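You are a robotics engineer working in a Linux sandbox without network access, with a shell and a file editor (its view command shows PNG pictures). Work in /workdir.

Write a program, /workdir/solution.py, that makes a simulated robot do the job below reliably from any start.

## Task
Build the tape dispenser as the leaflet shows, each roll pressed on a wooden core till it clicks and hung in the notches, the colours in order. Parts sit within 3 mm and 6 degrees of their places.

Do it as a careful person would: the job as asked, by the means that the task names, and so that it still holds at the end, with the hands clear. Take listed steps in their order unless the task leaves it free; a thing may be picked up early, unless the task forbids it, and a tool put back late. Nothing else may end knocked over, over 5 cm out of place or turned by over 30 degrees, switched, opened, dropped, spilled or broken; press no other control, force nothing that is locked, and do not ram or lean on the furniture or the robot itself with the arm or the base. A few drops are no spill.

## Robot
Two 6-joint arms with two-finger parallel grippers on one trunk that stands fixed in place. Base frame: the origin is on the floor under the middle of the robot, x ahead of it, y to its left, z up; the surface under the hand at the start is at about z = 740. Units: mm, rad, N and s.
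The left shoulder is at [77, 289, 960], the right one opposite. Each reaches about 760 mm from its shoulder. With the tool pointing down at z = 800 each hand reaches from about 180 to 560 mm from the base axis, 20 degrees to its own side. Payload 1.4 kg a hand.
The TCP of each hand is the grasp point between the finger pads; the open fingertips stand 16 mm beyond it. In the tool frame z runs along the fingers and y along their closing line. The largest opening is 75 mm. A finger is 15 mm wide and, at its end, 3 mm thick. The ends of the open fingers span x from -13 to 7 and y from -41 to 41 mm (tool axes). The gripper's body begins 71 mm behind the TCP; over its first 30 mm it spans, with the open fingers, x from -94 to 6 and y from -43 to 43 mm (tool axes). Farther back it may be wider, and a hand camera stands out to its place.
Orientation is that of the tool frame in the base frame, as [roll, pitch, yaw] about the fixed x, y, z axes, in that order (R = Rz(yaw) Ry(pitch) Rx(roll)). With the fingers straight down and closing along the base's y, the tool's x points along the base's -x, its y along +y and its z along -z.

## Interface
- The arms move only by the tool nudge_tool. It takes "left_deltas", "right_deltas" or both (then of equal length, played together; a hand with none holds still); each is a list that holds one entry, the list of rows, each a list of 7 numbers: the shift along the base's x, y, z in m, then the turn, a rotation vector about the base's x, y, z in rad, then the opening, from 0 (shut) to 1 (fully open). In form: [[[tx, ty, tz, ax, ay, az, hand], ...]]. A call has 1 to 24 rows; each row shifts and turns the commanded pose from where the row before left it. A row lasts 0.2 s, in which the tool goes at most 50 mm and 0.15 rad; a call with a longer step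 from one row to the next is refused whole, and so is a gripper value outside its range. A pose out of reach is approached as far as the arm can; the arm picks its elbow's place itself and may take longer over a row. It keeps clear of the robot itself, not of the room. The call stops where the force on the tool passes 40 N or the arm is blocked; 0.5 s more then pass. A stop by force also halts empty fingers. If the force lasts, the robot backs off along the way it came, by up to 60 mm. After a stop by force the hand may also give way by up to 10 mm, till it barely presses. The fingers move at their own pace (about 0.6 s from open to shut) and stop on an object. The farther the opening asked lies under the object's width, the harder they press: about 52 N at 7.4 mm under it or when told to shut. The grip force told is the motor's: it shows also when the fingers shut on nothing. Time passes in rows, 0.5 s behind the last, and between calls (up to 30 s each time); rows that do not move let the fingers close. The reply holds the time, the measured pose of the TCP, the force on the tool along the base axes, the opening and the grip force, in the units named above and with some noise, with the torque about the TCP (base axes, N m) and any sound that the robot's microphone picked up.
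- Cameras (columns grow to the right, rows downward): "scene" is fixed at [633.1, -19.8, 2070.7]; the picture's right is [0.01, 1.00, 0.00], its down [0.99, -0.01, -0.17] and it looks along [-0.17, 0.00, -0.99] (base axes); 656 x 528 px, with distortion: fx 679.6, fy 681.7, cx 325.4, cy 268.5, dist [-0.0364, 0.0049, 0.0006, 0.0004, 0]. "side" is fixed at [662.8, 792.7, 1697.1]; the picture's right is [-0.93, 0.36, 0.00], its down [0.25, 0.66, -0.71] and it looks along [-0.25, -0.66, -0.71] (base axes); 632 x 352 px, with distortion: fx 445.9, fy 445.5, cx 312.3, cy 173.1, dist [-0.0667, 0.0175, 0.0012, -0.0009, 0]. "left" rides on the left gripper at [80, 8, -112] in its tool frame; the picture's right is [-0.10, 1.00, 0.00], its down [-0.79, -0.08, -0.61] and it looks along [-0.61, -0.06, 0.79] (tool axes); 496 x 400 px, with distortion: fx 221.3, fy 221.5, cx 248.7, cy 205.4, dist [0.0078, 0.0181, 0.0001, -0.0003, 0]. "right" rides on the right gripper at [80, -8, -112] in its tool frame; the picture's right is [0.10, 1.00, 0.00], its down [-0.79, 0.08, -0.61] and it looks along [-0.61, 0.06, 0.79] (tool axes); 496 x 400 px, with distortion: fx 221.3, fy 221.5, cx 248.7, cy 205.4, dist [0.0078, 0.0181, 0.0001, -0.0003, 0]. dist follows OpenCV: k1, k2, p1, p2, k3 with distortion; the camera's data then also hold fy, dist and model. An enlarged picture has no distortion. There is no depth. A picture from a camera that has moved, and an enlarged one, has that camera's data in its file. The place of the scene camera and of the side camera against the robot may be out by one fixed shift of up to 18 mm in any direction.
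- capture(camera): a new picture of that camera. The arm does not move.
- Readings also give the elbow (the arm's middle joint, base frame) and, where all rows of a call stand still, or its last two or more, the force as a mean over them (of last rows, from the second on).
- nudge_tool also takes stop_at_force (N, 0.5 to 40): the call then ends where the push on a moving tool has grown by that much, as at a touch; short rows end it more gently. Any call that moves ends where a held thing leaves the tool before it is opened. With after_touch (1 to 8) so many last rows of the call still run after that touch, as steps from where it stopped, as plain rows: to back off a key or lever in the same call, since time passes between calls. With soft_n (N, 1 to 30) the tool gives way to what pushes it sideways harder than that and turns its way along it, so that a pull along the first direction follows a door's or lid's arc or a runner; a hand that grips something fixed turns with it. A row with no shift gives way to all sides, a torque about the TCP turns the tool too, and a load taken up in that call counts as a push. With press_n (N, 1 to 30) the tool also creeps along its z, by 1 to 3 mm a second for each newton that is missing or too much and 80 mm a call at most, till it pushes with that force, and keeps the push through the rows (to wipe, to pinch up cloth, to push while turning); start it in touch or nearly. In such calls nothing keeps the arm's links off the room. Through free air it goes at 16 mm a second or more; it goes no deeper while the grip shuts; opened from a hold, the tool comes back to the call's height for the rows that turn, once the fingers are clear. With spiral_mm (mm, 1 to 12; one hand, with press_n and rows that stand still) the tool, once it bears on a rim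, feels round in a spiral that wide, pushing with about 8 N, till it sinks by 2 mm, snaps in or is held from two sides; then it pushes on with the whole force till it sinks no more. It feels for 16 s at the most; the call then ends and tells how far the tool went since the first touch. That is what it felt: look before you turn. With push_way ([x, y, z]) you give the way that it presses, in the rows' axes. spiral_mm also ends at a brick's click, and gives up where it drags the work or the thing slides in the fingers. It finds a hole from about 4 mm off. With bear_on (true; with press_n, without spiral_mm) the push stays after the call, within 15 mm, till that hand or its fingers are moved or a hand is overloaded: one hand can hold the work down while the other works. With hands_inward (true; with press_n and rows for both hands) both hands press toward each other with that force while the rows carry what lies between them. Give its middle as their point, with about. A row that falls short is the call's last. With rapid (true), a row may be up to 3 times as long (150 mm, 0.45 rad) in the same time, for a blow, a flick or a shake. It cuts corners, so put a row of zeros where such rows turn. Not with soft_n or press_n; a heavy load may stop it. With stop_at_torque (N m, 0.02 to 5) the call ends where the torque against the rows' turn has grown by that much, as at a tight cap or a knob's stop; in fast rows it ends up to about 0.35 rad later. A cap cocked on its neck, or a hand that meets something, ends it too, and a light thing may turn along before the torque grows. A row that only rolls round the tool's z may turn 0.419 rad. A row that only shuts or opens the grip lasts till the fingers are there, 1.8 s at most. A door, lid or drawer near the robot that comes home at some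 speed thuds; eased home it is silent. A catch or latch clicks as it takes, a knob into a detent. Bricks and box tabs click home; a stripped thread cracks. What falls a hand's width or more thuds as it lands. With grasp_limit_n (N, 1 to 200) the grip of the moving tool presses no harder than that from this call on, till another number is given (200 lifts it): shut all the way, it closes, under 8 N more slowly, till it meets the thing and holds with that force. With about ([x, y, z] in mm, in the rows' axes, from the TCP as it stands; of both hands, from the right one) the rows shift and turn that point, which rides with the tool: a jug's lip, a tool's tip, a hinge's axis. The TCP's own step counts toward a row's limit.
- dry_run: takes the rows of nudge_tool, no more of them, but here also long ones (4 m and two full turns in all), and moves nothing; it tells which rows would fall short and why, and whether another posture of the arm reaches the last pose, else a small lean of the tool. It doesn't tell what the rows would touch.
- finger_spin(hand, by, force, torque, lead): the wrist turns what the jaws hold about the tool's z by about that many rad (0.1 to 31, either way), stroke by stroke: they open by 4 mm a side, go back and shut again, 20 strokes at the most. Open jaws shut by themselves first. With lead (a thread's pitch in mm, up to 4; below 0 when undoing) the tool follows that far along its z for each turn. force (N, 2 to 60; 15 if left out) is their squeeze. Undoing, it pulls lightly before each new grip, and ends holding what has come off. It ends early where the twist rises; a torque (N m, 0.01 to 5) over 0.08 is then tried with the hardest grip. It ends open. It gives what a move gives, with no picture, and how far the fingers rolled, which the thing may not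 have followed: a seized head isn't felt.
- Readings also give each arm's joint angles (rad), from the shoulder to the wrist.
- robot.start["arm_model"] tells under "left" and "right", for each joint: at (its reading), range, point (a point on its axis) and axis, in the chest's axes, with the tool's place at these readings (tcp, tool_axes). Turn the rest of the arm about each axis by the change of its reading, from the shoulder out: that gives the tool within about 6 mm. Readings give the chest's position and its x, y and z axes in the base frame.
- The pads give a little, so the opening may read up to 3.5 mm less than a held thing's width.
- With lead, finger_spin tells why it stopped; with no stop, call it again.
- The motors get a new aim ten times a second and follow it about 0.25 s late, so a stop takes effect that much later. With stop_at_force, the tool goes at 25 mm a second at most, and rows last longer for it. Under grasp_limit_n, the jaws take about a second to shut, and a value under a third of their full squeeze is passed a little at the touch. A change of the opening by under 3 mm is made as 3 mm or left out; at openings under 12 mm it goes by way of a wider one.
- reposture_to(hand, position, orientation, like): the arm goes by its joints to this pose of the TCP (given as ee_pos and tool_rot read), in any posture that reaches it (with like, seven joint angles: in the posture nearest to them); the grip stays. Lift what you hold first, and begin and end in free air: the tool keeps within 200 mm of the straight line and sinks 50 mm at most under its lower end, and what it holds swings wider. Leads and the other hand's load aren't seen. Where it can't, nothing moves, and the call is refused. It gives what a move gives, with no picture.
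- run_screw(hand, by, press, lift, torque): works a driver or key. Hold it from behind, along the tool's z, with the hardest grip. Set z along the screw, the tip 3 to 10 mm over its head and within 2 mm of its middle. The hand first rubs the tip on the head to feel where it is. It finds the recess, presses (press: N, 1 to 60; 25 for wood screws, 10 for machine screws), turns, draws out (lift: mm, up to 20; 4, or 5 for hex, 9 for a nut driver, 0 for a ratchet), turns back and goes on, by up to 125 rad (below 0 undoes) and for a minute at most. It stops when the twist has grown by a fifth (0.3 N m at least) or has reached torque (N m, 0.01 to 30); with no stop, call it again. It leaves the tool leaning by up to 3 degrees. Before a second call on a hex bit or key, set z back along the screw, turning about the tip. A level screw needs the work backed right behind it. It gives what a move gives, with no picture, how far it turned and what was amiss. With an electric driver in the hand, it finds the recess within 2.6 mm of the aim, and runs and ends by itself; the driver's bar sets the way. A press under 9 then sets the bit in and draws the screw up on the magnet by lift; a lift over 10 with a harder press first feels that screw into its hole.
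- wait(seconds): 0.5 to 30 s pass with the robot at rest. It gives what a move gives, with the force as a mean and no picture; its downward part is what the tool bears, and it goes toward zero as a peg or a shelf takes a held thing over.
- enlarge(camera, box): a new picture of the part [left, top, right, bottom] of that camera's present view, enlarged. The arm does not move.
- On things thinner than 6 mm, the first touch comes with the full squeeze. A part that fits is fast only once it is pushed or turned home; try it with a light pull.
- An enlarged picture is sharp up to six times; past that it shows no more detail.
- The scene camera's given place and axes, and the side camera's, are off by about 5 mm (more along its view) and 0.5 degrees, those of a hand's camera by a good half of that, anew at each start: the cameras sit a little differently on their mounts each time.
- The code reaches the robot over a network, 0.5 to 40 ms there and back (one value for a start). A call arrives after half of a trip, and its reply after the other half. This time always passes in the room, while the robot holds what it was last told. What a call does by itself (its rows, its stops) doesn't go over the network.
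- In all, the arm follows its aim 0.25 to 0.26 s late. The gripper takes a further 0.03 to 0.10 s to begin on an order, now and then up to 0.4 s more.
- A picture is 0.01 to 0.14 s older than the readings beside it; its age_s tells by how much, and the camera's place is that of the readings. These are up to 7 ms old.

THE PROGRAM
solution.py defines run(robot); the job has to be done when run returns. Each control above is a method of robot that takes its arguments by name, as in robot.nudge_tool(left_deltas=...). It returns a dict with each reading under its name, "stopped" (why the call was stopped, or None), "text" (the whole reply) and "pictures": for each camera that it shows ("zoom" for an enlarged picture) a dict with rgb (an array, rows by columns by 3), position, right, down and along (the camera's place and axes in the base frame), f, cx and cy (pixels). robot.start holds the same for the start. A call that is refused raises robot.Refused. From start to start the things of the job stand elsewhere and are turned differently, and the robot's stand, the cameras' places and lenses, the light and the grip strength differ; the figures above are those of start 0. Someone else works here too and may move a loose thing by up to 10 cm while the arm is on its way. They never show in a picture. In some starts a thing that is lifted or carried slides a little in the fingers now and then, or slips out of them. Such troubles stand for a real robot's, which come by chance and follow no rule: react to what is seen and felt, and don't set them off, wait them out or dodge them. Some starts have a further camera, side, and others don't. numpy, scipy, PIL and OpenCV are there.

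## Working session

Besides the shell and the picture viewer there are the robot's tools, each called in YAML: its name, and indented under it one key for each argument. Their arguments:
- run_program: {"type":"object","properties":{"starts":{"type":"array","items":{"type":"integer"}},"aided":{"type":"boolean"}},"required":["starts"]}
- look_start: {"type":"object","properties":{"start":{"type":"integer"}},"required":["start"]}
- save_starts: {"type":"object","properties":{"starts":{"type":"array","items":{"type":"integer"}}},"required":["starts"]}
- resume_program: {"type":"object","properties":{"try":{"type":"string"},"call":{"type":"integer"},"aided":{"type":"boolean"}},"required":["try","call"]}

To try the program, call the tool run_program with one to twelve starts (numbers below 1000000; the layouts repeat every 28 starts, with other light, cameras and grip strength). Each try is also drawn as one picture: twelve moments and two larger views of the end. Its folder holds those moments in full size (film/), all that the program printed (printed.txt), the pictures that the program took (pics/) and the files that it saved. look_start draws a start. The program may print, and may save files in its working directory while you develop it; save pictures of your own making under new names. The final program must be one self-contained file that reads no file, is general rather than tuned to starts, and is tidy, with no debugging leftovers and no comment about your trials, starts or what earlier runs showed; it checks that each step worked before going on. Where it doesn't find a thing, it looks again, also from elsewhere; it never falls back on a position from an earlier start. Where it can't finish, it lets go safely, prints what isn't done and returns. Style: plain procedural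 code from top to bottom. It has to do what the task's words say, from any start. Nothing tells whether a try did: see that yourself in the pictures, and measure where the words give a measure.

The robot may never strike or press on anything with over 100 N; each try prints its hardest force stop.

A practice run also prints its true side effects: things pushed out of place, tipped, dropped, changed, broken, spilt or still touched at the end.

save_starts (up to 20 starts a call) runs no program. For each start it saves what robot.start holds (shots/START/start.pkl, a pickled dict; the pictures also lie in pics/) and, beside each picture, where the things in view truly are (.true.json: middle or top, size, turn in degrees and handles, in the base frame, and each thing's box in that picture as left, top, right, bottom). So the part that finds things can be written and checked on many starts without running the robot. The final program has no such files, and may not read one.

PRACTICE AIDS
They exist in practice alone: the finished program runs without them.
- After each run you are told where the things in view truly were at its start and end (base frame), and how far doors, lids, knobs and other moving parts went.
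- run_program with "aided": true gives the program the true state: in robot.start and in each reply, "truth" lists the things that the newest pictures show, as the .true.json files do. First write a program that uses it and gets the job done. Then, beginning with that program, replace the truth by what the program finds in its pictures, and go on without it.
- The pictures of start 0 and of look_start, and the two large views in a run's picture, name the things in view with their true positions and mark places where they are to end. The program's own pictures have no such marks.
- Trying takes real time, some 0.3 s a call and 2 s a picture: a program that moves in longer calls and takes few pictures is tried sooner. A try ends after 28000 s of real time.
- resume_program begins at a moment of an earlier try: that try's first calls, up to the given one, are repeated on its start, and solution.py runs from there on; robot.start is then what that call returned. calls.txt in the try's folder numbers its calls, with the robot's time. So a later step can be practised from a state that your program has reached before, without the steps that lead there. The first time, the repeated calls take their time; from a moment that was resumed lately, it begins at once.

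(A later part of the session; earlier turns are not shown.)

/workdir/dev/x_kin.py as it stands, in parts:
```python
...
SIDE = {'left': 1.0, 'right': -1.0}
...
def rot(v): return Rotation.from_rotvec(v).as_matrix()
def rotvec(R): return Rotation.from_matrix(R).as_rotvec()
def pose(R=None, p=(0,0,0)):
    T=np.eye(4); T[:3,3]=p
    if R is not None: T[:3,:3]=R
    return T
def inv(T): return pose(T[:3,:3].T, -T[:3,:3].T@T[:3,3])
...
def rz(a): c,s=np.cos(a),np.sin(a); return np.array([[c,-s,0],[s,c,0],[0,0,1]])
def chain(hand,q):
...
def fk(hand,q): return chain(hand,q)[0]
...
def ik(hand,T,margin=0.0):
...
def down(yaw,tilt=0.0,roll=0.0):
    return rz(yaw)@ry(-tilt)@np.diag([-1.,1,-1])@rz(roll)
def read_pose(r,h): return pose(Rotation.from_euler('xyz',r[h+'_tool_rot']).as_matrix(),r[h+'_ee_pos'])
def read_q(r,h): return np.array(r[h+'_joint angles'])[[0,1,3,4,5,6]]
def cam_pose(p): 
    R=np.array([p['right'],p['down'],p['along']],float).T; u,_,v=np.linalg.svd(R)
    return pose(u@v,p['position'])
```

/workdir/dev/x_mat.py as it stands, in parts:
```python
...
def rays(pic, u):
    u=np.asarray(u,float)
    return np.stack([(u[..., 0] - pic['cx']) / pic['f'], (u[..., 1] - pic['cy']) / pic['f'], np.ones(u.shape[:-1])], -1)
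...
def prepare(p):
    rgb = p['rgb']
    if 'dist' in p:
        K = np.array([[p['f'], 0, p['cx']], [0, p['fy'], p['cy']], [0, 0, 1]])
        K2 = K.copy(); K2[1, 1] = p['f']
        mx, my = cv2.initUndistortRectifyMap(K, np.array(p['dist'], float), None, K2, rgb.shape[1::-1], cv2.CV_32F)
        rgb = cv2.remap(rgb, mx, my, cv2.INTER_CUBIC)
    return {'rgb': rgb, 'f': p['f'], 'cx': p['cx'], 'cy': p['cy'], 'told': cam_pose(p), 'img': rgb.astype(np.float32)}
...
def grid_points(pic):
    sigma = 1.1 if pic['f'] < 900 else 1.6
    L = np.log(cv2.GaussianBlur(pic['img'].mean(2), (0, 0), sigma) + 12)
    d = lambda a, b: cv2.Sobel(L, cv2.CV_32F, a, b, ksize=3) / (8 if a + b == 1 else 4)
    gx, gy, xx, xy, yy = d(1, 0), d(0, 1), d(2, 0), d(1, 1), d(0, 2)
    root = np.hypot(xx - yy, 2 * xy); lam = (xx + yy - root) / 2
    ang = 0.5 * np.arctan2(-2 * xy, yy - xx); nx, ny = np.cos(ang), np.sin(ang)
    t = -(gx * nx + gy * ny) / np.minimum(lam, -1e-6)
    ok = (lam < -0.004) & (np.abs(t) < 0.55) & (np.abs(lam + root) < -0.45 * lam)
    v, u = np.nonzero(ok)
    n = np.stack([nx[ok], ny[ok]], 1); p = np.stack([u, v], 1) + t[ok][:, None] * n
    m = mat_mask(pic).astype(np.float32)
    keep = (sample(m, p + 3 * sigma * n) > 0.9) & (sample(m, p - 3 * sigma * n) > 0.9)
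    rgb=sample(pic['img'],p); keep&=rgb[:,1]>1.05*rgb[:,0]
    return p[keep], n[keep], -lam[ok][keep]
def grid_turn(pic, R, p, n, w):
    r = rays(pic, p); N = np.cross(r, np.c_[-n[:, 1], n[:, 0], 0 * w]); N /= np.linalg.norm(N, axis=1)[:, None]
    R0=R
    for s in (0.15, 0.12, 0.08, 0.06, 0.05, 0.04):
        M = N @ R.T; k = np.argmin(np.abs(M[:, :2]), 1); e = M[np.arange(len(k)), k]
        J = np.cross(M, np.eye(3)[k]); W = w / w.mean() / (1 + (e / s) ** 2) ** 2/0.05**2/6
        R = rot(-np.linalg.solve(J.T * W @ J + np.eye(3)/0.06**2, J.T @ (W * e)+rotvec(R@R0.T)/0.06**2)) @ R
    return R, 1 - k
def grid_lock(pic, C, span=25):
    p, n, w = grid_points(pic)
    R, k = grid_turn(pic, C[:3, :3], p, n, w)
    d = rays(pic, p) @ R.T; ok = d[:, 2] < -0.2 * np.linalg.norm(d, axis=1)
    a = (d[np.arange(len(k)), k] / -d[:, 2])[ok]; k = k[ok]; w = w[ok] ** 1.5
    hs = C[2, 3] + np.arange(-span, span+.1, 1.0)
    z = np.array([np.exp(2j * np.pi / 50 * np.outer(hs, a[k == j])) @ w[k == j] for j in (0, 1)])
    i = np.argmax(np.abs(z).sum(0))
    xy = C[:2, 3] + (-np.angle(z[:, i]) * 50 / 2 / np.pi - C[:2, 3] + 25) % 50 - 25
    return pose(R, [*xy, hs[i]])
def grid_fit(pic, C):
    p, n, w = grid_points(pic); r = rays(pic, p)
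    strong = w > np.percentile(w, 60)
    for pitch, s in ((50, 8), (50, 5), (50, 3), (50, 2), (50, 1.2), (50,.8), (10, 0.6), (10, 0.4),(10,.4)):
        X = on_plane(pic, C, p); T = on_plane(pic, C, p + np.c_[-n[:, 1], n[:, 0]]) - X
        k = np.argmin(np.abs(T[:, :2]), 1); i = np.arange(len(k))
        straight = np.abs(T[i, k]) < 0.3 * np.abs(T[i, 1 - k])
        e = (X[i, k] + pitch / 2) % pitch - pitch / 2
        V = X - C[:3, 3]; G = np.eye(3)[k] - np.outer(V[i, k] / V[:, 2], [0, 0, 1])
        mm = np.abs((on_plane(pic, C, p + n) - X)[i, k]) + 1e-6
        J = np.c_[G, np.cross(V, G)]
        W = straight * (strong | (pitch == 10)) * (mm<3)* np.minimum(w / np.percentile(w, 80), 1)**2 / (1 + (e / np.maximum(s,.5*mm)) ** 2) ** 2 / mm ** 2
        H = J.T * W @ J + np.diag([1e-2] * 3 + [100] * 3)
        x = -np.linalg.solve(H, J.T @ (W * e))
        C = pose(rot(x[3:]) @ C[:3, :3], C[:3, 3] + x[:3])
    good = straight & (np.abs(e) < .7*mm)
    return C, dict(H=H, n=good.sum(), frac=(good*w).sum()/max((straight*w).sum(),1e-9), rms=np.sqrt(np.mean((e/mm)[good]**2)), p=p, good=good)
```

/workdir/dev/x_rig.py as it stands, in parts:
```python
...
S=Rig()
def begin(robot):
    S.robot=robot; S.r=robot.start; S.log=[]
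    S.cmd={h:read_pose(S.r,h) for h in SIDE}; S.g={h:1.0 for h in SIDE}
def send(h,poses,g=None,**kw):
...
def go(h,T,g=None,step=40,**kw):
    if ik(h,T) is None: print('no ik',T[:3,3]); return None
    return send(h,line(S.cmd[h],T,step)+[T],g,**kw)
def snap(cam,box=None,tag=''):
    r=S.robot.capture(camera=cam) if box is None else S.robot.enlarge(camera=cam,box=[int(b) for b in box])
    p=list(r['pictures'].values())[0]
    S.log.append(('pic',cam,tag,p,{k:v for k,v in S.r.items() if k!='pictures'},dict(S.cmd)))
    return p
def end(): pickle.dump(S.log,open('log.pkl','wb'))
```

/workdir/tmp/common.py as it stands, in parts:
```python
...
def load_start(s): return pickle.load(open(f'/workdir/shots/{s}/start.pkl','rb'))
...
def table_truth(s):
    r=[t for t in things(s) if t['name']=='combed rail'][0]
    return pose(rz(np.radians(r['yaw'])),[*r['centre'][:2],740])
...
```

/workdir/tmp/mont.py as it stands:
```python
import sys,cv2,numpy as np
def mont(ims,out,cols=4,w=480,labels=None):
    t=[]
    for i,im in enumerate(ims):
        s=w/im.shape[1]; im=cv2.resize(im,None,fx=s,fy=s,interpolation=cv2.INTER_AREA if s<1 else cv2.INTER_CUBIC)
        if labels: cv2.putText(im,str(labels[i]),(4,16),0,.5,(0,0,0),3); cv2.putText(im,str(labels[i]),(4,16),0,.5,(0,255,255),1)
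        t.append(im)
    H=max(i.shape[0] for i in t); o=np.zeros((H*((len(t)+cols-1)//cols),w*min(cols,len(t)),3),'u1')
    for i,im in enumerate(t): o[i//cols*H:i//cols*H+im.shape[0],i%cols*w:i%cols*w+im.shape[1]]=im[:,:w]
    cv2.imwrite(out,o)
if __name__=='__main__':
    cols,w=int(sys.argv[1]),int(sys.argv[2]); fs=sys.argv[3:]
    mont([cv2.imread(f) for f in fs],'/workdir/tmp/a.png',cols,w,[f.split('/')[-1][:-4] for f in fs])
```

View /workdir/tmp/a.png

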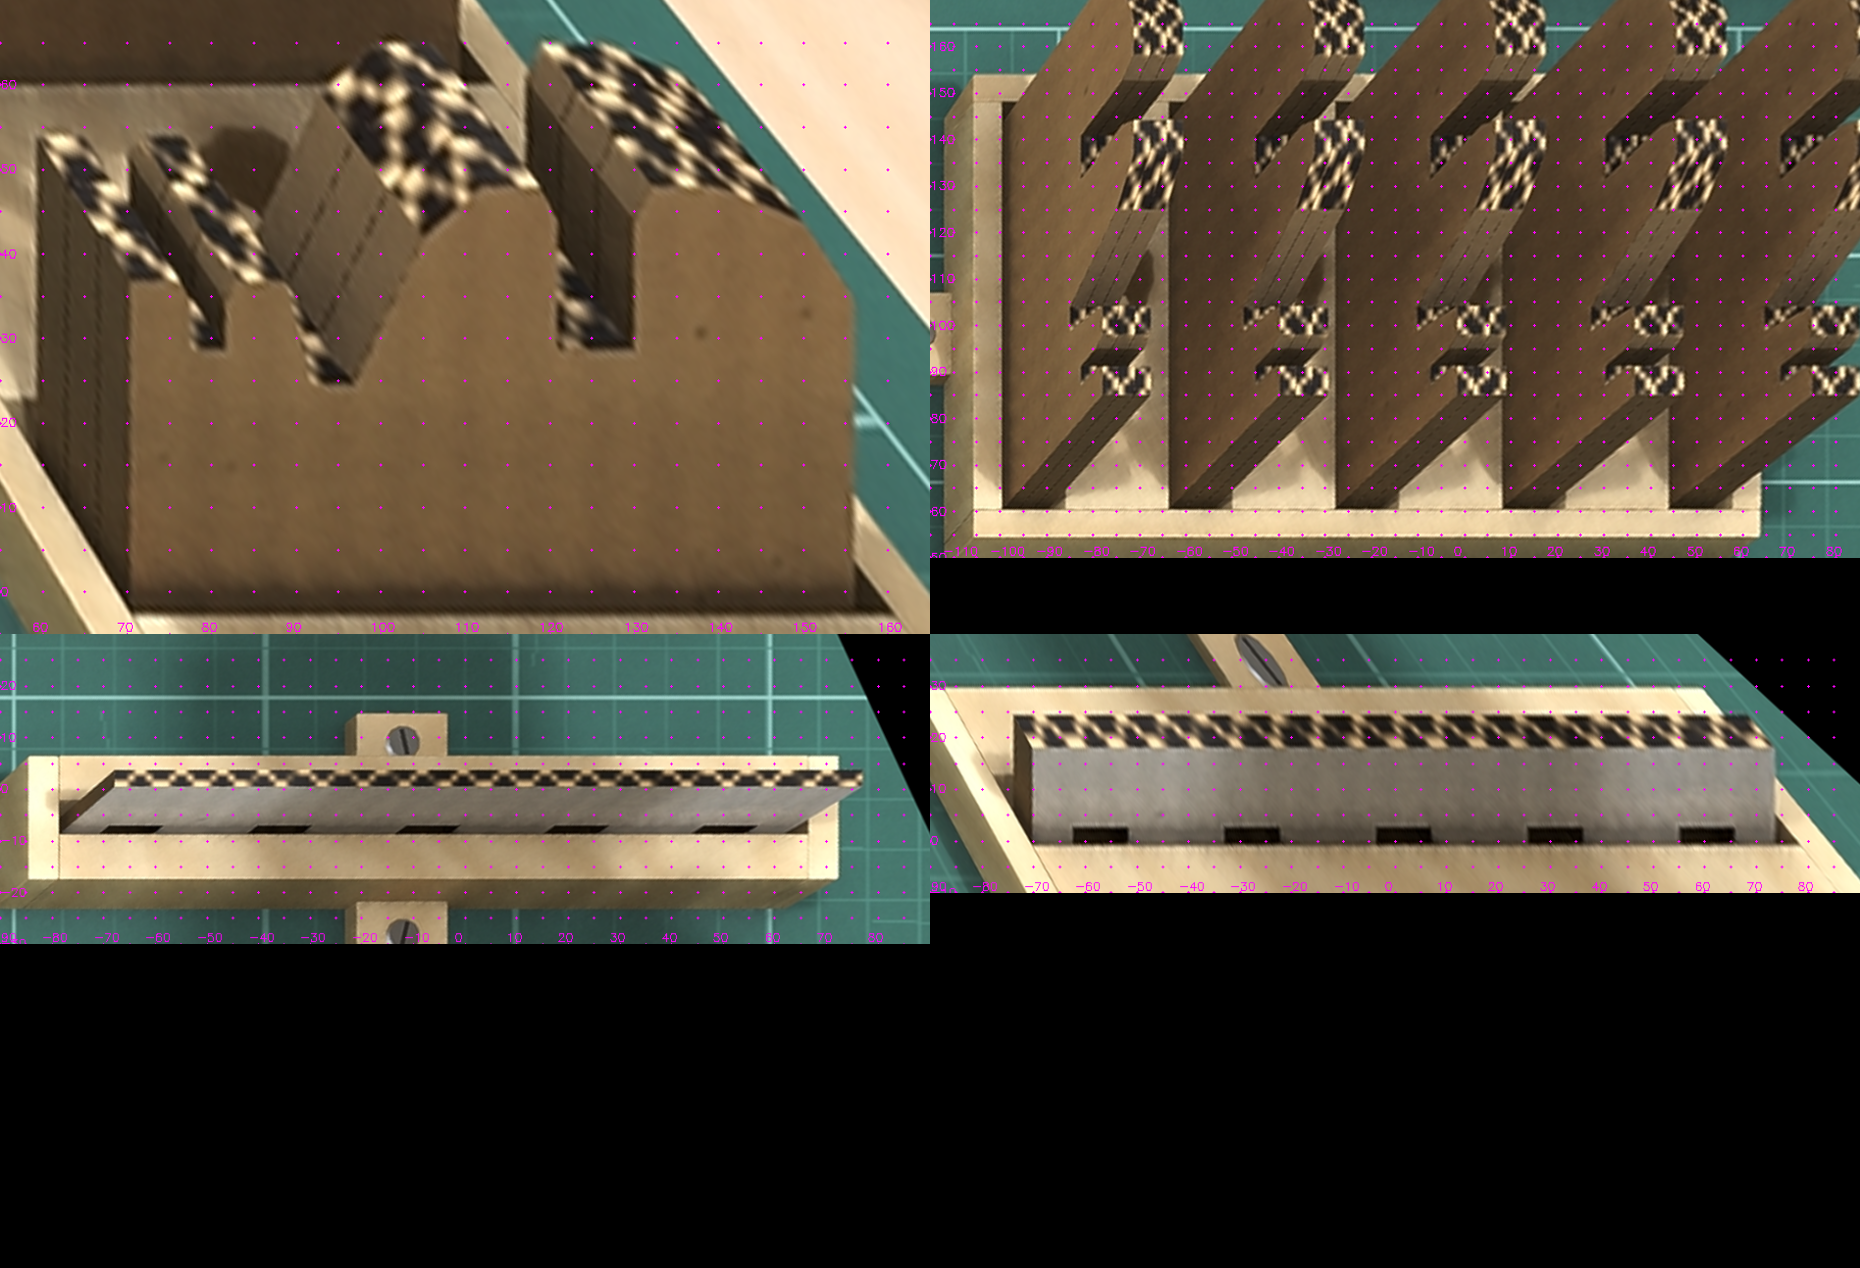

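```bash
cd /workdir; cat > tmp/t.py <<'E'
exec(open('tmp/common.py').read());exec(open('dev/x_mat.py').read())
L=pickle.load(open('runs/006_start17/log.pkl','rb'))
B=table_truth(17)@pose(None,[-130,175,0])
ims=[]
for e in L:
    if e[0]!='pic':continue
    pic=prepare(e[3]);C0=inv(B)@pic['told']
    C1=grid_lock(pic,C0);C,i=grid_fit(pic,C1)
    p,n,w=grid_points(pic)
    print(e[1],e[2],len(p),np.degrees(rotvec(C[:3,:3]@C0[:3,:3].T)),np.degrees(rotvec(C[:3,:3]@C1[:3,:3].T)),(C-C0)[:3,3],(C-C1)[:3,3],np.percentile(w,[10,50,70,90,99])*100)
    if e[2] in(1,'half') and e[1]=='right' or e[1]=='scene':
        o=np.zeros_like(pic['rgb'])
        for a,b in zip(p,w): o[int(a[1]+.5),int(a[0]+.5)]=min(255,b*5000)
        ims.append(o)
mont(ims,'tmp/a.png',3,560)
E
python3 tmp/t.py
```

```text
right 0 6107 [-0.85 -0.17 -3.46] [ 3.19 -1.17  0.41] [-8.51  1.29 -2.65] [ -5.48 -16.18  -1.65] [ 0.68  1.48  4.6   7.43 11.97]
right 1 7149 [-0.98 -0.13 -3.42] [ 2.89 -0.76  0.33] [-7.79  1.65 -2.17] [ -2.89 -10.78  -4.17] [ 0.73  1.53  4.5   8.26 12.5 ]
right full 7678 [-0.92 -0.11 -3.41] [ 2.94 -1.33  0.13] [-7.71  1.51 -2.17] [ -6.   -11.12  -4.17] [ 0.77  1.63  4.69  9.02 11.34]
right half 8273 [-0.85 -0.12 -3.43] [ 2.26 -0.37  0.05] [-7.65  1.16 -2.46] [-1.11 -7.22 -7.46] [ 0.68  1.94  2.53 11.01 13.09]
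right 2 4056 [-0.79  0.05 -3.53] [-0.98 -1.17 -0.23] [-6.87 -4.18 -3.35] [-4.35  2.67  5.65] [ 0.71  1.47  4.28  7.7  10.29]
right 3 4679 [-1.05 -0.25 -3.43] [0.69 2.94 0.03] [-1.85 -6.83 -4.77] [ 9.96 -2.97 -6.77] [ 0.7   1.42  4.61  8.46 11.71]
right 4 5057 [-0.81 -0.37 -3.36] [-1.22  2.15 -0.12] [-4.51  5.95 -3.86] [7.8  3.58 4.14] [ 0.67  1.37  5.09  7.56 10.34]
right 5 4089 [-0.86  0.76 -2.93] [ 1.8  -1.97 -0.48] [-6.88  4.65 -2.54] [-8.63 -5.01 -4.54] [ 0.69  1.79  4.03  7.87 10.73]
right 6 6001 [-0.61 -0.83 -3.21] [ 1.98 -0.59  0.28] [-9.27 -0.19 -3.08] [-2.98 -8.45 -2.08] [ 0.67  1.53  5.39  7.82 10.86]
right 7 5552 [-0.91  0.36 -3.2 ] [ 2.48 -0.96  0.19] [-9.19 -1.7  -2.42] [-2.85 -9.33 -1.42] [ 0.68  1.52  4.43  8.65 11.59]
right 8 5827 [-0.91  0.83 -3.19] [ 2.18 -1.09  0.07] [-9.55 -2.18 -2.48] [-4.47 -7.17 -2.48] [ 0.64  1.4   2.72  7.93 10.88]
right 9 4631 [-1.42 -0.26 -3.16] [-1.74 -1.21  0.08] [-7.68 -0.15 -3.65] [-3.14  4.94  6.35] [0.63 1.81 5.07 7.74 9.89]
right 11 6447 [-0.78 -0.16 -3.11] [ 3.32 -2.23  0.35] [-8.74 -0.19 -3.39] [-12.   -16.31  -1.39] [ 0.66  1.45  4.56  7.26 11.81]
right 12 7466 [-0.8  -0.16 -3.14] [ 2.85 -2.41  0.18] [-8.19  0.24 -2.52] [-11.84 -10.7   -3.52] [ 0.7   1.54  4.45  8.02 11.62]
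left 1 4765 [1.49 0.29 1.4 ] [ 2.91  1.99 -0.16] [-1.4  -1.08 -0.57] [  9.2  -11.09  -6.57] [ 0.84  2.15  6.09 10.24 14.43]
left 2 1560 [1.78 0.01 1.02] [1.72 2.01 1.15] [ 1.38 -2.38  1.63] [12.18 -4.42 -3.37] [ 0.74  1.91  5.52  9.63 14.34]
left 3 967 [ 6.74 -2.59 -2.34] [ 5.38 -0.74 -2.21] [ 17.94 -24.84 -36.28] [ -6.7   -7.68 -14.28] [ 0.78  1.95  5.5   9.6  12.43]
scene  3550 [ 0.25 -0.28  0.15] [1.55 3.03 2.71] [ 51.   -49.76 -17.16] [ 49.24 -33.67   7.84] [ 0.72  1.7   6.64  9.02 10.94]
side  1033 [-0.12 -0.4   0.19] [ 0.21 -0.42  2.3 ] [ -9.97 -13.3  -13.06] [ -2.91 -18.46  11.94] [ 0.75  3.81  4.36  5.23 23.04]
left 4 6403 [1.56 0.3  1.3 ] [0.92 1.56 0.17] [-0.97 -2.06 -0.85] [ 6.17 -2.9   0.15] [ 0.73  1.96  3.22 10.35 13.97]
left 5 4680 [1.49 0.11 1.17] [1.14 1.67 0.03] [ 1.57 -1.47 -1.12] [ 5.16 -2.57 -3.12] [ 0.8   2.07  4.02 10.91 14.05]
```

View /workdir/tmp/a.png

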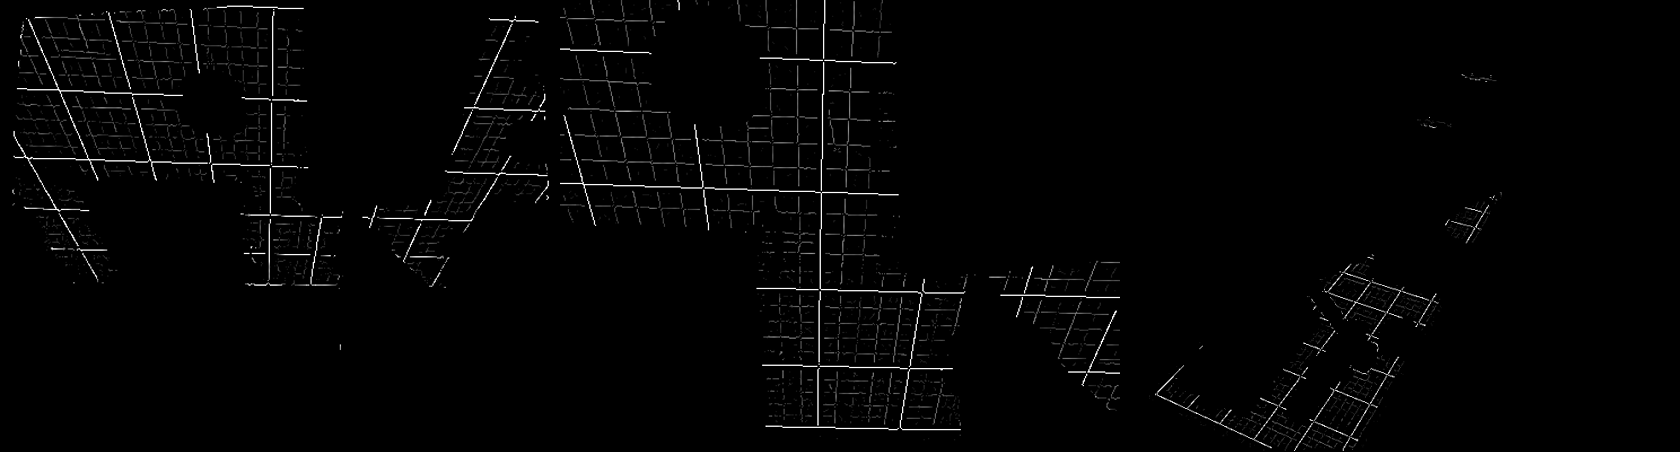

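```bash
cd /workdir; python3 - <<'E'
s=open('dev/x_mat.py').read()
a=s.index("    L = np.log(");b=s.index("    gx, gy, xx")
s=s[:a]+"""    L = np.log(pic['img'].mean(2) + 12)
    x = np.arange(-7, 8); g = np.exp(-x * x / 2 / sigma ** 2); g /= g.sum()
    taps = [g, g * x / sigma ** 2, g * (x * x - sigma ** 2) / sigma ** 4]
    taps[2] -= g * taps[2].sum()
    d = lambda a, b: cv2.sepFilter2D(L, cv2.CV_32F, taps[a], taps[b])
"""+s[b:]
s=s.replace("    R, k = grid_turn(pic, C[:3, :3], p, n, w)","    st=w>0.45*np.percentile(w,97); p,n,w=p[st],n[st],w[st]\n    R, k = grid_turn(pic, C[:3, :3], p, n, w)")
s=s.replace("strong = w > np.percentile(w, 60)","strong = w > 0.45*np.percentile(w, 97)")
open('dev/x_mat.py','w').write(s)
E
sed -i 's/\[-130,175,0\]/[-125,-70,0]/' tmp/t.py; python3 tmp/t.py | cut -c1-130
cat >> tmp/common.py <<'E'
def bench_truth(s): return table_truth(s)@pose(None,[-125,-70,0])
E
```

```text
right 0 6298 [-0.86 -0.16 -3.46] [ 0.58 -1.1   0.49] [-3.46  6.34 -2.64] [-4.94 -4.32  3.36] [ 0.75  1.66  5.35  8.95 17.8 ]
right 1 7388 [-0.98 -0.13 -3.41] [0.73 0.11 0.61] [-2.78  6.64 -2.17] [ 1.24 -2.19 -1.17] [ 0.78  1.74  5.34 10.08 17.04]
right full 7672 [-0.91 -0.11 -3.4 ] [ 0.46 -1.37  0.03] [-2.7   6.48 -2.17] [-6.67 -1.95 -0.17] [ 0.8   1.84  4.73 10.59 13.35]
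right half 8650 [-0.85 -0.12 -3.43] [ 0.2  -0.32 -0.06] [-2.65  6.15 -2.46] [-1.34 -0.65 -0.46] [ 0.54  2.09  2.73 12.72 15.48]
right 2 4347 [-0.8   0.05 -3.53] [ 0.22  0.37 -0.05] [-1.88  0.87 -3.35] [-0.67 -0.21 -4.35] [ 0.8   1.79  5.37 10.11 16.39]
right 3 4821 [-1.02 -0.27 -3.44] [ 0.75  0.35 -0.07] [ 3.1  -1.96 -4.77] [-0.64 -2.94 -2.77] [ 0.7   1.58  4.7   9.97 13.83]
right 4 5346 [-0.82 -0.36 -3.36] [-0.26 -0.19 -0.08] [ 0.5  10.96 -3.86] [-3.34  0.34  3.14] [ 0.73  1.61  6.11  9.56 13.59]
right 5 4428 [-0.86  0.76 -2.93] [ 0.29 -1.6  -0.12] [-1.9   9.66 -2.53] [-6.45  2.1  -2.53] [ 0.73  2.06  5.14  9.97 17.23]
right 6 6183 [-0.61 -0.83 -3.21] [ 0.6  -1.09  0.1 ] [-4.28  4.79 -3.08] [-5.41 -2.57 -1.08] [ 0.72  1.71  6.1   9.23 13.36]
right 7 5828 [-0.93  0.35 -3.21] [ 0.32 -0.15  0.44] [-4.22  3.35 -2.36] [ 0.59 -4.43  4.64] [ 0.7   1.73  5.37 10.37 14.61]
right 8 6270 [ 1.3  -2.39 -3.52] [ 1.98 -3.97 -0.22] [-15.06 -10.31   7.07] [-12.99 -10.5   10.07] [ 0.66  1.58  3.09  9.48 13.74]
right 9 5035 [-1.46 -0.29 -3.16] [-0.62  0.01  0.02] [-2.77  4.96 -3.55] [2.05 1.22 3.45] [ 0.7   1.99  6.14  9.76 13.76]
right 11 6578 [-0.77 -0.16 -3.11] [ 0.42 -2.18  0.37] [-3.73  4.76 -3.4 ] [-11.5   -2.36   3.6 ] [ 0.72  1.65  5.27  8.66 17.07]
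right 12 7754 [-0.8  -0.16 -3.15] [ 0.37 -2.18  0.14] [-3.19  5.24 -2.51] [-10.75  -1.06   0.49] [ 0.75  1.77  5.25  9.83 15.23]
left 1 5027 [1.53 0.31 1.42] [ 0.32  2.24 -0.1 ] [ 3.75  3.81 -0.68] [ 9.6  -5.15  3.32] [ 0.97  2.48  7.32 12.85 18.21]
left 2 1670 [1.78 0.03 1.03] [1.14 1.13 0.56] [6.49 2.61 1.66] [ 5.51 -4.93 -1.34] [ 0.93  2.32  6.82 12.52 18.52]
left 3 1068 [-6.01 -0.24  6.15] [-6.83 -0.06  4.76] [ -8.31   8.71 -14.44] [ 4.89 15.58  6.56] [ 0.89  2.41  7.6  12.35 20.03]
scene  3722 [ 0.25 -0.27  0.16] [1.07 0.7  0.49] [  6.06   5.2  -17.13] [  9.39 -14.95  -0.13] [ 0.8   1.91  7.81 11.57 14.11]
side  1047 [-0.27 -0.22  0.21] [ 0.72 -0.18  0.64] [ -0.85  -5.14 -11.64] [ -1.74 -23.13  13.36] [ 0.8   4.59  5.31  6.41 28.34]
left 4 6872 [1.57 0.31 1.31] [-0.11  1.12 -0.35] [ 4.05  2.92 -0.84] [3.55 4.11 0.16] [ 0.85  2.27  3.83 12.9  18.72]
left 5 5010 [1.49 0.11 1.18] [-0.14  1.49  0.07] [ 6.59  3.55 -1.13] [ 4.4   3.24 -1.13] [ 0.93  2.39  4.5  12.97 17.7 ]
```

```bash
cd /workdir; cat >> dev/x_rig.py <<'E'
def truth_bench():
    r=[t for t in S.robot.start['truth'] if t['name']=='combed rail'][0]
    return pose(rz(np.radians(r['yaw'])),[*r['centre'][:2],740])@pose(None,[-125,-70,0])
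def goj(h,T,g=None):
    a=ik(h,S.cmd[h]);b=ik(h,T)
    if b is None: return None
    if a is None: return go(h,T,g)
    n=1
    while True:
        P=[fk(h,a+(b-a)*k/n) for k in range(n+1)]
        if all(np.linalg.norm((B-A)[:3,3])<45 and np.linalg.norm(rotvec(B[:3,:3]@A[:3,:3].T))<.14 for A,B in zip(P,P[1:])): break
        n+=1
    return send(h,P[1:]+[T],g)
def bdown(B,p,yaw,tilt=0,roll=0):
    return B@pose(down(np.radians(yaw),np.radians(tilt),np.radians(roll)),p)
E
cat > dev/e2.py <<'E'
def run(robot):
    begin(robot); B=truth_bench(); rng=np.random.default_rng(1)
    park={'left':pose(down(.5),[230,450,1000]),'right':pose(down(-.5),[230,-450,1020])}
    for h,o in(('right','left'),('left','right')):
        goj(o,park[o]); n=0
        while n<36:
            p=[rng.uniform(250,560) if h=='right' else rng.uniform(20,400),rng.uniform(30,170),rng.uniform(95,170)]
            T=bdown(B,p,rng.uniform(-10,190),rng.uniform(-20,40),rng.uniform(-30,30))
            if ik(h,T,.1) is None: continue
            if np.hypot(*(T@[80,0,-112,1])[:2]-[60,300*SIDE[h]])<170: continue
            goj(h,T); snap(h,tag='cal'); n+=1
            if n%6==0:
                for k in range(2):
                    q=ik(h,T); T2=fk(h,q+rng.choice([-1,1],6)*.04); goj(h,T2); goj(h,T); snap(h,tag='rep')
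    end()
E
cat dev/x_kin.py dev/x_rig.py dev/e2.py > solution.py
```

```text
(no output)
```

run_program:
  starts: [3,24]
  aided: true

```text
start 3: the program ran to its end; ended at 250 s after 218 calls; force stops 0; side effects: none; picture: runs/007_start3/film.png
truly, at the start (base frame, mm): dispenser base middle [497.0, -149.0, 748.0], turned -138.0 degrees; notched cheek middle [694.0, 37.0, 772.0], turned -135.0 degrees; notched cheek middle [669.0, 11.0, 772.0], turned -135.0 degrees; notched cheek middle [643.0, -14.0, 772.0], turned -135.0 degrees; notched cheek middle [618.0, -40.0, 772.0], turned -135.0 degrees; notched cheek middle [593.0, -65.0, 772.0], turned -135.0 degrees; combed rail middle [555.0, 53.0, 757.0], turned -135.0 degrees; wooden core middle [430.0, -453.0, 754.0], turned 8.0 degrees; wooden core middle [278.0, -150.0, 754.0], turned -42.0 degrees; wooden core middle [358.0, -129.0, 754.0], turned -78.0 degrees; wooden core middle [298.0, -82.0, 754.0], turned 162.0 degrees; red tape roll middle [301.0, -416.0, 747.0], turned 3.0 degrees; yellow tape roll middle [423.0, -20.0, 747.0], turned -98.0 degrees; green tape roll middle [261.0, -330.0, 747.0], turned -160.0 degrees; blue tape roll middle [221.0, -208.0, 747.0], turned -115.0 degrees; leaflet middle [623.0, -283.0, 873.0], turned -135.0 degrees
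truly, at the end (base frame, mm): dispenser base middle [497.0, -149.0, 748.0], turned -138.0 degrees; notched cheek middle [694.0, 37.0, 772.0], turned -135.0 degrees; notched cheek middle [669.0, 11.0, 772.0], turned -135.0 degrees; notched cheek middle [643.0, -14.0, 772.0], turned -135.0 degrees; notched cheek middle [618.0, -40.0, 772.0], turned -135.0 degrees; notched cheek middle [593.0, -65.0, 772.0], turned -135.0 degrees; combed rail middle [555.0, 53.0, 757.0], turned -135.0 degrees; wooden core middle [430.0, -453.0, 754.0], turned 8.0 degrees; wooden core middle [278.0, -150.0, 754.0], turned -42.0 degrees; wooden core middle [358.0, -129.0, 754.0], turned -78.0 degrees; wooden core middle [298.0, -82.0, 754.0], turned 162.0 degrees; red tape roll middle [301.0, -416.0, 747.0], turned 3.0 degrees; yellow tape roll middle [423.0, -20.0, 747.0], turned -98.0 degrees; green tape roll middle [261.0, -330.0, 747.0], turned -160.0 degrees; blue tape roll middle [221.0, -208.0, 747.0], turned -115.0 degrees; pink paper block middle [232.0, -475.0, 755.0], turned -136.0 degrees

start 24: the program ran to its end; ended at 247 s after 221 calls; force stops 0; side effects: none; picture: runs/007_start24/film.png
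truly, at the start (base frame, mm): dispenser base middle [467.0, -63.0, 748.0], turned -132.0 degrees; notched cheek middle [659.0, 143.0, 772.0], turned -135.0 degrees; notched cheek middle [634.0, 118.0, 772.0], turned -135.0 degrees; notched cheek middle [608.0, 92.0, 772.0], turned -135.0 degrees; notched cheek middle [583.0, 67.0, 772.0], turned -135.0 degrees; notched cheek middle [557.0, 41.0, 772.0], turned -135.0 degrees; combed rail middle [520.0, 159.0, 757.0], turned -135.0 degrees; wooden core middle [388.0, -179.0, 761.0], turned -135.0 degrees; wooden core middle [337.0, -315.0, 754.0], turned -17.0 degrees; wooden core middle [366.0, -416.0, 754.0], turned 106.0 degrees; wooden core middle [280.0, -134.0, 756.0], turned -89.0 degrees; red tape roll middle [194.0, -195.0, 747.0], turned -113.0 degrees; yellow tape roll middle [368.0, 6.0, 747.0], turned -112.0 degrees; green tape roll middle [262.0, -14.0, 747.0], turned -57.0 degrees; blue tape roll middle [400.0, 95.0, 747.0], turned -163.0 degrees; pink paper block middle [197.0, -369.0, 755.0], turned -136.0 degrees
truly, at the end (base frame, mm): dispenser base middle [467.0, -63.0, 748.0], turned -132.0 degrees; notched cheek middle [659.0, 143.0, 772.0], turned -135.0 degrees; notched cheek middle [634.0, 118.0, 772.0], turned -135.0 degrees; notched cheek middle [608.0, 92.0, 772.0], turned -135.0 degrees; notched cheek middle [583.0, 67.0, 772.0], turned -135.0 degrees; notched cheek middle [557.0, 41.0, 772.0], turned -135.0 degrees; combed rail middle [520.0, 159.0, 757.0], turned -135.0 degrees; wooden core middle [388.0, -179.0, 761.0], turned -135.0 degrees; wooden core middle [337.0, -315.0, 754.0], turned -17.0 degrees; wooden core middle [366.0, -416.0, 754.0], turned 106.0 degrees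; wooden core middle [280.0, -134.0, 756.0], turned -89.0 degrees; red tape roll middle [194.0, -195.0, 747.0], turned -113.0 degrees; yellow tape roll middle [368.0, 6.0, 747.0], turned -112.0 degrees; green tape roll middle [262.0, -14.0, 747.0], turned -57.0 degrees; blue tape roll middle [400.0, 95.0, 747.0], turned -163.0 degrees; leaflet middle [587.0, -177.0, 873.0], turned -135.0 degrees
STOP stopped in row 14 (right hand): the arm was blocked; the commanded pose is now the measured one
```

```bash
ls /workdir/runs
```

```text
003_start17
004_start13
005_start1
006_start17
007_start24
007_start3
```

```bash
cd /workdir; grep -n STOP runs/007*/printed.txt; python3 - <<'E'
s=open('dev/x_mat.py').read()
a=s.index("def grid_turn");
s=s[:a]+'''
def twist(C, x): return pose(rot(x[3:]) @ C[:3, :3], C[:3, 3] + x[:3])
def untwist(C, C0): return np.r_[C[:3, 3] - C0[:3, 3], rotvec(C[:3, :3] @ C0[:3, :3].T)]
def grid_guesses(pic, C, cov, pts, count=4000):
    p, n, w = pts
    pick = np.nonzero(w > 0.45 * np.percentile(w, 97))[0]
    pick = pick[::len(pick) // 250 + 1]
    r = rays(pic, p[pick]); t = rays(pic, (p + np.c_[-n[:, 1], n[:, 0]])[pick])
    N = np.cross(r, t) @ C[:3, :3].T; N /= np.linalg.norm(N, axis=1)[:, None]
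    k = np.argmax(np.abs(N[:, :2]), 1)
    x = np.random.default_rng(0).multivariate_normal(np.zeros(6), cov, count)
    d = (Rotation.from_rotvec(x[:, 3:]).as_matrix() @ (C[:3, :3] @ r.T)).astype(np.float32)
    reach = (C[2, 3] + x[:, 2:3]).astype(np.float32) / np.maximum(-d[:, 2], 0.05)
    score = 0
    for j in (0, 1):
        a = (d[:, j] * reach)[:, k == j] * np.float32(2 * np.pi / 50)
        c, s = np.cos(a).sum(1), np.sin(a).sum(1)
        score = score + np.hypot(c, s) / len(pick)
        x[:, j] += (-np.arctan2(s, c) * 25 / np.pi - C[j, 3] - x[:, j] + 25) % 50 - 25
    far = np.einsum('ij,jk,ik->i', x, np.linalg.inv(cov), x)
    return [twist(C, x[i]) for i in np.argsort(0.004 * far - score)[:4]]
def grid_fit(pic, C, C0, cov, pts):
    p, n, w = pts; P=np.linalg.inv(cov)
    top=np.percentile(w, 97); strong = w > 0.45*top
    three = rays(pic, np.stack([p, p + np.c_[-n[:, 1], n[:, 0]], p + n])); i = np.arange(len(w))
    for pitch, s in ((50, 5), (50, 3), (50, 2), (50, 1.2), (50,.8), (10, 0.6), (10, 0.4),(10,.4)):
        d = three @ C[:3, :3].T; V, T, U = d * (C[2, 3] / np.maximum(-d[..., 2:], 0.05))
        k = np.argmin(np.abs((T - V)[:, :2]), 1)
        straight = np.abs((T - V)[i, k]) < 0.3 * np.abs((T - V)[i, 1 - k])
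        e = (V[i, k] + C[k, 3] + pitch / 2) % pitch - pitch / 2
        G = np.eye(3)[k] - np.outer(V[i, k] / V[:, 2], [0, 0, 1])
        mm = np.abs((U - V)[i, k]) + 1e-6
        J = np.c_[G, np.cross(V, G)]
        W = straight * (strong | (pitch == 10)) * (mm<3)* np.minimum(2*w / top, 1)**2 / (1 + (e / np.maximum(s,.5*mm)) ** 2) ** 2 / mm ** 2 * (0.2 if s<1.5 else .05/s)
        H = J.T * W @ J
        C = twist(C, -np.linalg.solve(H + P, J.T @ (W * e) + P @ untwist(C, C0)))
    major = np.abs((V[i, k] + C[k, 3] + 25) % 50 - 25) < np.maximum(mm,.4)
    return C, dict(H=H, n=(major & straight & strong).sum(), frac=(major & straight & strong).sum()/max((straight&strong).sum(),1))
def localise(pic,C0,cov):
    pts=grid_points(pic)
    if len(pts[2])<100: return C0,dict(n=0,frac=0,H=np.zeros((6,6)))
    return max((grid_fit(pic,C,C0,cov,pts) for C in grid_guesses(pic,C0,cov,pts)),key=lambda f:f[1]['n'])
'''
open('dev/x_mat.py','w').write(s)
E
cat >> tmp/common.py <<'E'
def broad_cov(C,T):
    r=C[:3,3]-T[:3,3];K=np.eye(6);K[:3,3:]=np.cross(np.eye(3),r).T
    R=T[:3,:3];D=np.zeros((6,6));D[:3,:3]=np.eye(3)*36;D[3:,3:]=R@np.diag([.025,.025,.05])**2@R.T
    return K@D@K.T
E
cat > tmp/cal.py <<'E'
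exec(open('tmp/common.py').read());exec(open('dev/x_mat.py').read())
for run,s in(('007_start3',3),('007_start24',24)):
  L=pickle.load(open(f'runs/{run}/log.pkl','rb'));B=bench_truth(s);out=[];prev=None;t=time.time()
  for j,e in enumerate(L):
    if e[0]!='pic':
        if e[3]['stopped']: print(run,j,e[3]['stopped'],read_q(e[3],e[1]),e[3][e[1]+'_ee_pos'],e[3][e[1]+'_contact_force'],e[2][:3,3])
        continue
    h=e[1];pic=prepare(e[3]);C0=inv(B)@pic['told'];T=inv(B)@read_pose(e[4],h)
    C,i=localise(pic,C0,broad_cov(C0,T))
    out.append(dict(h=h,tag=e[2],C=C,C0=C0,T=T,i=i,r=e[4],cmd=e[5][h],told=pic['told'],j=j))
  print(time.time()-t,' '.join('%d/%.2f'%(o['i']['n'],o['i']['frac']) for o in out))
  pickle.dump(out,open(f'tmp/cal{s}.pkl','wb'))
E
python3 tmp/cal.py
```

```text
runs/007_start24/printed.txt:1:STOP stopped in row 14 (right hand): the arm was blocked; the commanded pose is now the measured one
9.133812427520752 1212/0.94 2025/0.94 1009/0.96 1398/0.98 1601/0.91 685/0.90 650/0.88 726/0.91 514/0.94 1253/1.00 1110/0.88 1409/0.87 1224/0.93 1984/0.99 2028/0.99 1979/0.99 1519/0.99 700/0.91 1005/0.94 1321/0.92 1672/0.92 615/0.94 617/0.94 571/0.95 1492/0.99 1595/0.98 692/0.88 1699/1.00 1126/0.99 2251/0.94 2263/0.93 2255/0.93 1155/0.97 1045/0.95 1084/0.94 1317/0.92 1683/0.91 997/0.92 874/0.92 998/0.91 1192/1.00 1862/0.92 1080/0.89 1374/1.00 1804/0.99 1393/0.98 1457/0.98 1464/0.99 699/0.86 437/0.98 62/0.17 1461/0.99 523/0.91 1023/0.99 994/0.99 1030/0.98 973/0.99 1120/1.00 690/0.89 1052/0.97 1080/0.99 700/0.90 736/0.92 747/0.90 987/0.90 687/0.83 617/0.98 736/0.89 1577/0.99 1209/0.95 1169/0.97 1197/0.97 1438/0.99 679/0.90 781/0.99 885/0.84 1024/1.00 694/0.99 615/0.99 640/0.99 863/1.00 1502/1.00 971/1.00 914/0.93 962/0.86 789/0.88 750/0.87 753/0.87 567/0.81 878/0.99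 841/0.81 841/0.96 1369/0.99 413/0.47 964/0.80 837/0.83
007_start24 109 stopped in row 14 (right hand): the arm was blocked; the commanded pose is now the measured one [-0.22  0.34  1.38  1.42  1.65  0.18] [368.3, -375.5, 992.9] [-2.3, 0.3, 1.1] [ 230. -450. 1020.]
10.366828918457031 1224/0.91 1891/0.90 1153/0.93 1533/0.89 598/0.89 868/0.99 885/0.98 889/0.97 1074/0.99 902/0.85 1335/0.90 1081/0.88 1822/0.98 965/0.90 957/0.87 987/0.91 1261/0.99 887/0.98 1321/0.91 614/0.96 1589/0.92 464/0.95 445/0.92 428/0.94 1720/0.93 955/0.98 2033/0.90 1105/0.95 890/0.94 1156/0.89 1141/0.88 1139/0.88 830/0.89 1071/0.94 1841/0.91 959/0.91 1124/0.99 626/0.92 397/0.64 592/0.92 593/0.94 1252/0.97 781/0.92 1499/0.97 642/0.90 1372/0.96 1437/0.95 1452/0.97 520/0.80 1002/0.96 1149/0.99 364/0.60 1305/0.98 914/0.97 740/0.74 919/1.00 1244/0.99 939/0.94 736/0.98 727/0.92 1640/1.00 317/0.67 504/0.70 484/0.74 1576/0.94 1162/0.98 1013/0.96 1130/0.98 1332/0.97 1029/0.95 1147/0.97 1110/0.96 1028/0.88 400/0.47 1066/0.86 721/0.81 580/1.00 1163/0.99 1080/0.99 1066/1.00 936/0.93 1165/0.99 776/0.91 1131/0.99 617/0.94 713/0.86 584/0.81 655/0.83 1200/0.97 960/0.98 907/0.96 868/0.92 1408/0.93 875/0.84 845/0.88 564/0.56
```

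```bash
cd /workdir; cat > tmp/fit.py <<'E'
exec(open('tmp/common.py').read());exec(open('dev/x_mat.py').read())
from scipy.optimize import least_squares
def grav(h,q):
    T,P,A=chain(h,q)
    cs=[(P[1]+P[2])/2,(P[2]+P[3])/2,P[4],(T@[-44,0,-110,1])[:3]];ms=[1.47,.98,.8,.7];first=[1,2,3,5]
    tau=np.zeros(6)
    for c,m,f in zip(cs,ms,first):
        for j in range(f+1): tau[j]+=A[j]@np.cross((c-P[j])/1000,[0,0,-9.81*m])
    return tau
for s in(3,24):
  O=pickle.load(open(f'tmp/cal{s}.pkl','rb'));B=bench_truth(s)
  for h in SIDE:
    o=[a for a in O if a['h']==h and a['i']['frac']>.75 and a['i']['n']>500]
    X=inv(read_pose(load_start(s),h))@cam_pose(load_start(s)['pictures'][h])
    Xs=[inv(a['T'])@a['C0'] for a in o];X=pose(Rotation.from_matrix([x[:3,:3] for x in Xs]).mean().as_matrix(),np.mean([x[:3,3] for x in Xs],0))
    Q=[ik(h,a['told']@inv(X),-.2) for a in o];G=[grav(h,q) for q in Q];E=[ik(h,a['cmd'],-.2)-q for a,q in zip(o,Q)]
    def res(x,use):
        r=[]
        for a,q,g,e in zip(o,Q,G,E):
            T=twist(np.eye(4),x[6:12])@inv(B)@fk(h,q+x[:6]+x[18:24]*g+x[24:30]*np.tanh(g/.05)+x[30:36]*np.tanh(e/.002)+x[36:42]*np.sin(q)+x[42:48]*np.cos(q))
            Tt=a['C']@inv(X@twist(np.eye(4),x[12:18]));r.append(untwist(Tt,T)*[1,1,1,200,200,200])
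        return np.array(r)
    sd=np.r_[[.04]*6,2,2,2,.002,.002,.005,3,3,3,.006,.006,.006,[.01]*6,[.01]*6,[.01]*6,[.01]*12]
    for name,use in(('off',range(18)),('+grav',range(24)),('+sign',range(30)),('+dir',range(36)),('+ecc',range(48))):
        use=list(use)
        def full(y): x=np.zeros(48);x[use]=y*sd[use];return x
        f=least_squares(lambda y:np.r_[res(full(y),use).ravel()*2,y],np.zeros(len(use)),loss='soft_l1',max_nfev=12)
        x=full(f.x);r=res(x,use)
        print(s,h,name,len(o),'rms',np.sqrt(np.median(r**2,0))*1.48)
    print('  off',np.degrees(x[:6]),'base',x[6:9],np.degrees(x[9:12]),'cam',x[12:15],np.degrees(x[15:18]));print('  g',np.degrees(x[18:24]),'sg',np.degrees(x[24:30]),'dir',np.degrees(x[30:36]),'ecc',np.degrees(x[36:]))
print(np.array(E)[:12]*1000)
E
python3 tmp/fit.py
```

```text
3 left off 45 rms [1.4  0.92 1.26 0.81 0.46 0.8 ]
3 left +grav 45 rms [1.92 3.66 2.7  1.55 0.43 0.86]
3 left +sign 45 rms [1.66 3.   2.31 1.64 0.51 0.85]
3 left +dir 45 rms [1.7  2.61 2.14 1.05 0.56 0.55]
3 left +ecc 45 rms [1.33 3.08 2.46 2.28 0.66 0.55]
  off [ 0.56 -1.    1.11 -2.25  0.4   2.87] base [ 0.79 -1.83 -0.56] [ 0.04  0.02 -0.08] cam [ 0.26 -2.08 -2.74] [-0.09  0.12 -0.01]
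  g [ 0.   -0.1   0.33 -0.08  0.03 -0.  ] sg [-0.   -0.06  0.07 -0.16  0.19  0.  ] dir [-0.08  0.05  0.01  0.03 -0.04 -0.04] ecc [ 0.17  0.04 -0.03 -0.07  0.02  0.08 -0.07 -0.14  0.19 -0.11  0.07  0.03]
3 right off 48 rms [0.93 1.03 0.62 0.42 0.51 0.94]
3 right +grav 48 rms [0.51 0.95 0.38 0.42 0.48 0.83]
3 right +sign 48 rms [0.55 0.79 0.37 0.44 0.43 0.82]
3 right +dir 48 rms [0.31 0.31 0.22 0.41 0.33 0.22]
3 right +ecc 48 rms [0.25 0.33 0.2  0.37 0.29 0.26]
  off [-0.57 -0.42 -0.45  1.81  0.08  2.81] base [-5.04  1.27  0.76] [0.48 0.41 0.56] cam [1.32 2.17 0.19] [-0.14 -0.01 -0.  ]
  g [ 0.    0.05  0.06  0.21  0.07 -0.  ] sg [-0.   -0.03 -0.03  0.08  0.08  0.  ] dir [-0.17 -0.08 -0.02 -0.05 -0.08 -0.06] ecc [-0.09  0.2  -0.05  0.31  0.17 -0.02  0.16  0.04 -0.07  0.4   0.15 -0.09]
24 left off 41 rms [1.75 0.65 0.71 0.7  0.68 0.81]
24 left +grav 41 rms [1.76 0.76 0.53 0.68 0.44 0.79]
24 left +sign 41 rms [1.74 0.75 0.53 0.67 0.4  0.79]
24 left +dir 41 rms [0.71 0.57 0.43 0.48 0.36 0.27]
24 left +ecc 41 rms [0.7  0.68 0.46 0.63 0.42 0.2 ]
  off [-0.05 -0.15  2.68  3.46 -1.   -1.39] base [-12.59   9.19   2.33] [ 0.72  0.98 -0.01] cam [ 0.12  0.68 -3.92] [-0.09  0.02  0.06]
  g [-0.    0.08 -0.21  0.23 -0.03 -0.  ] sg [ 0.   -0.01  0.11 -0.    0.01  0.  ] dir [-0.18 -0.04 -0.05  0.04 -0.05 -0.03] ecc [-0.15 -0.14 -2.21 -0.52 -0.06 -0.1   0.09  0.27 -0.51 -0.2   0.08 -0.01]
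24 right off 44 rms [0.44 1.91 0.38 0.48 0.53 0.78]
24 right +grav 44 rms [0.37 1.19 0.38 0.31 0.37 0.77]
24 right +sign 44 rms [0.36 1.17 0.4  0.3  0.37 0.76]
24 right +dir 44 rms [0.26 0.45 0.34 0.26 0.31 0.25]
24 right +ecc 44 rms [0.26 0.46 0.29 0.31 0.29 0.27]
  off [ 0.18 -0.72  0.05  0.04  0.18 -1.83] base [-4.63  0.41 -1.29] [0.59 0.03 0.19] cam [-0.51  1.12 -0.33] [0.01 0.15 0.09]
  g [-0.    0.04  0.14  0.02  0.01  0.  ] sg [ 0.   -0.04  0.    0.06  0.09 -0.  ] dir [-0.16 -0.06 -0.02 -0.02 -0.05 -0.07] ecc [-0.5  -0.   -0.1  -0.06  0.1   0.01  0.    0.19  0.14  0.45 -0.02  0.05]
[[  5.13  17.17 -11.35  -7.3    5.1  -10.46]
 [ -1.82  11.03 -11.22   5.6   -4.13   8.85]
 [  8.4  -15.17   9.48  -3.53   8.6   -8.85]
 [  2.52  -7.15 -13.7    8.25   5.41  10.71]
 [  2.67  19.42 -20.68  -2.2    3.19  -8.01]
 [  2.46  21.55 -21.     9.55   4.71   3.04]
 [  8.49   8.01   3.63 -11.84  -5.78  -6.41]
 [ -4.44 -33.01  -4.06   4.75   6.92   4.67]
 [ -1.8   22.09 -40.58  29.6   -8.13  -7.87]
 [ -1.5   -7.61  10.98  -6.07  -4.08   7.95]
 [  5.07  20.5  -15.07  -9.65  10.16   8.71]
 [ -0.04  16.62 -17.43   7.32  -8.32  -4.75]]
```

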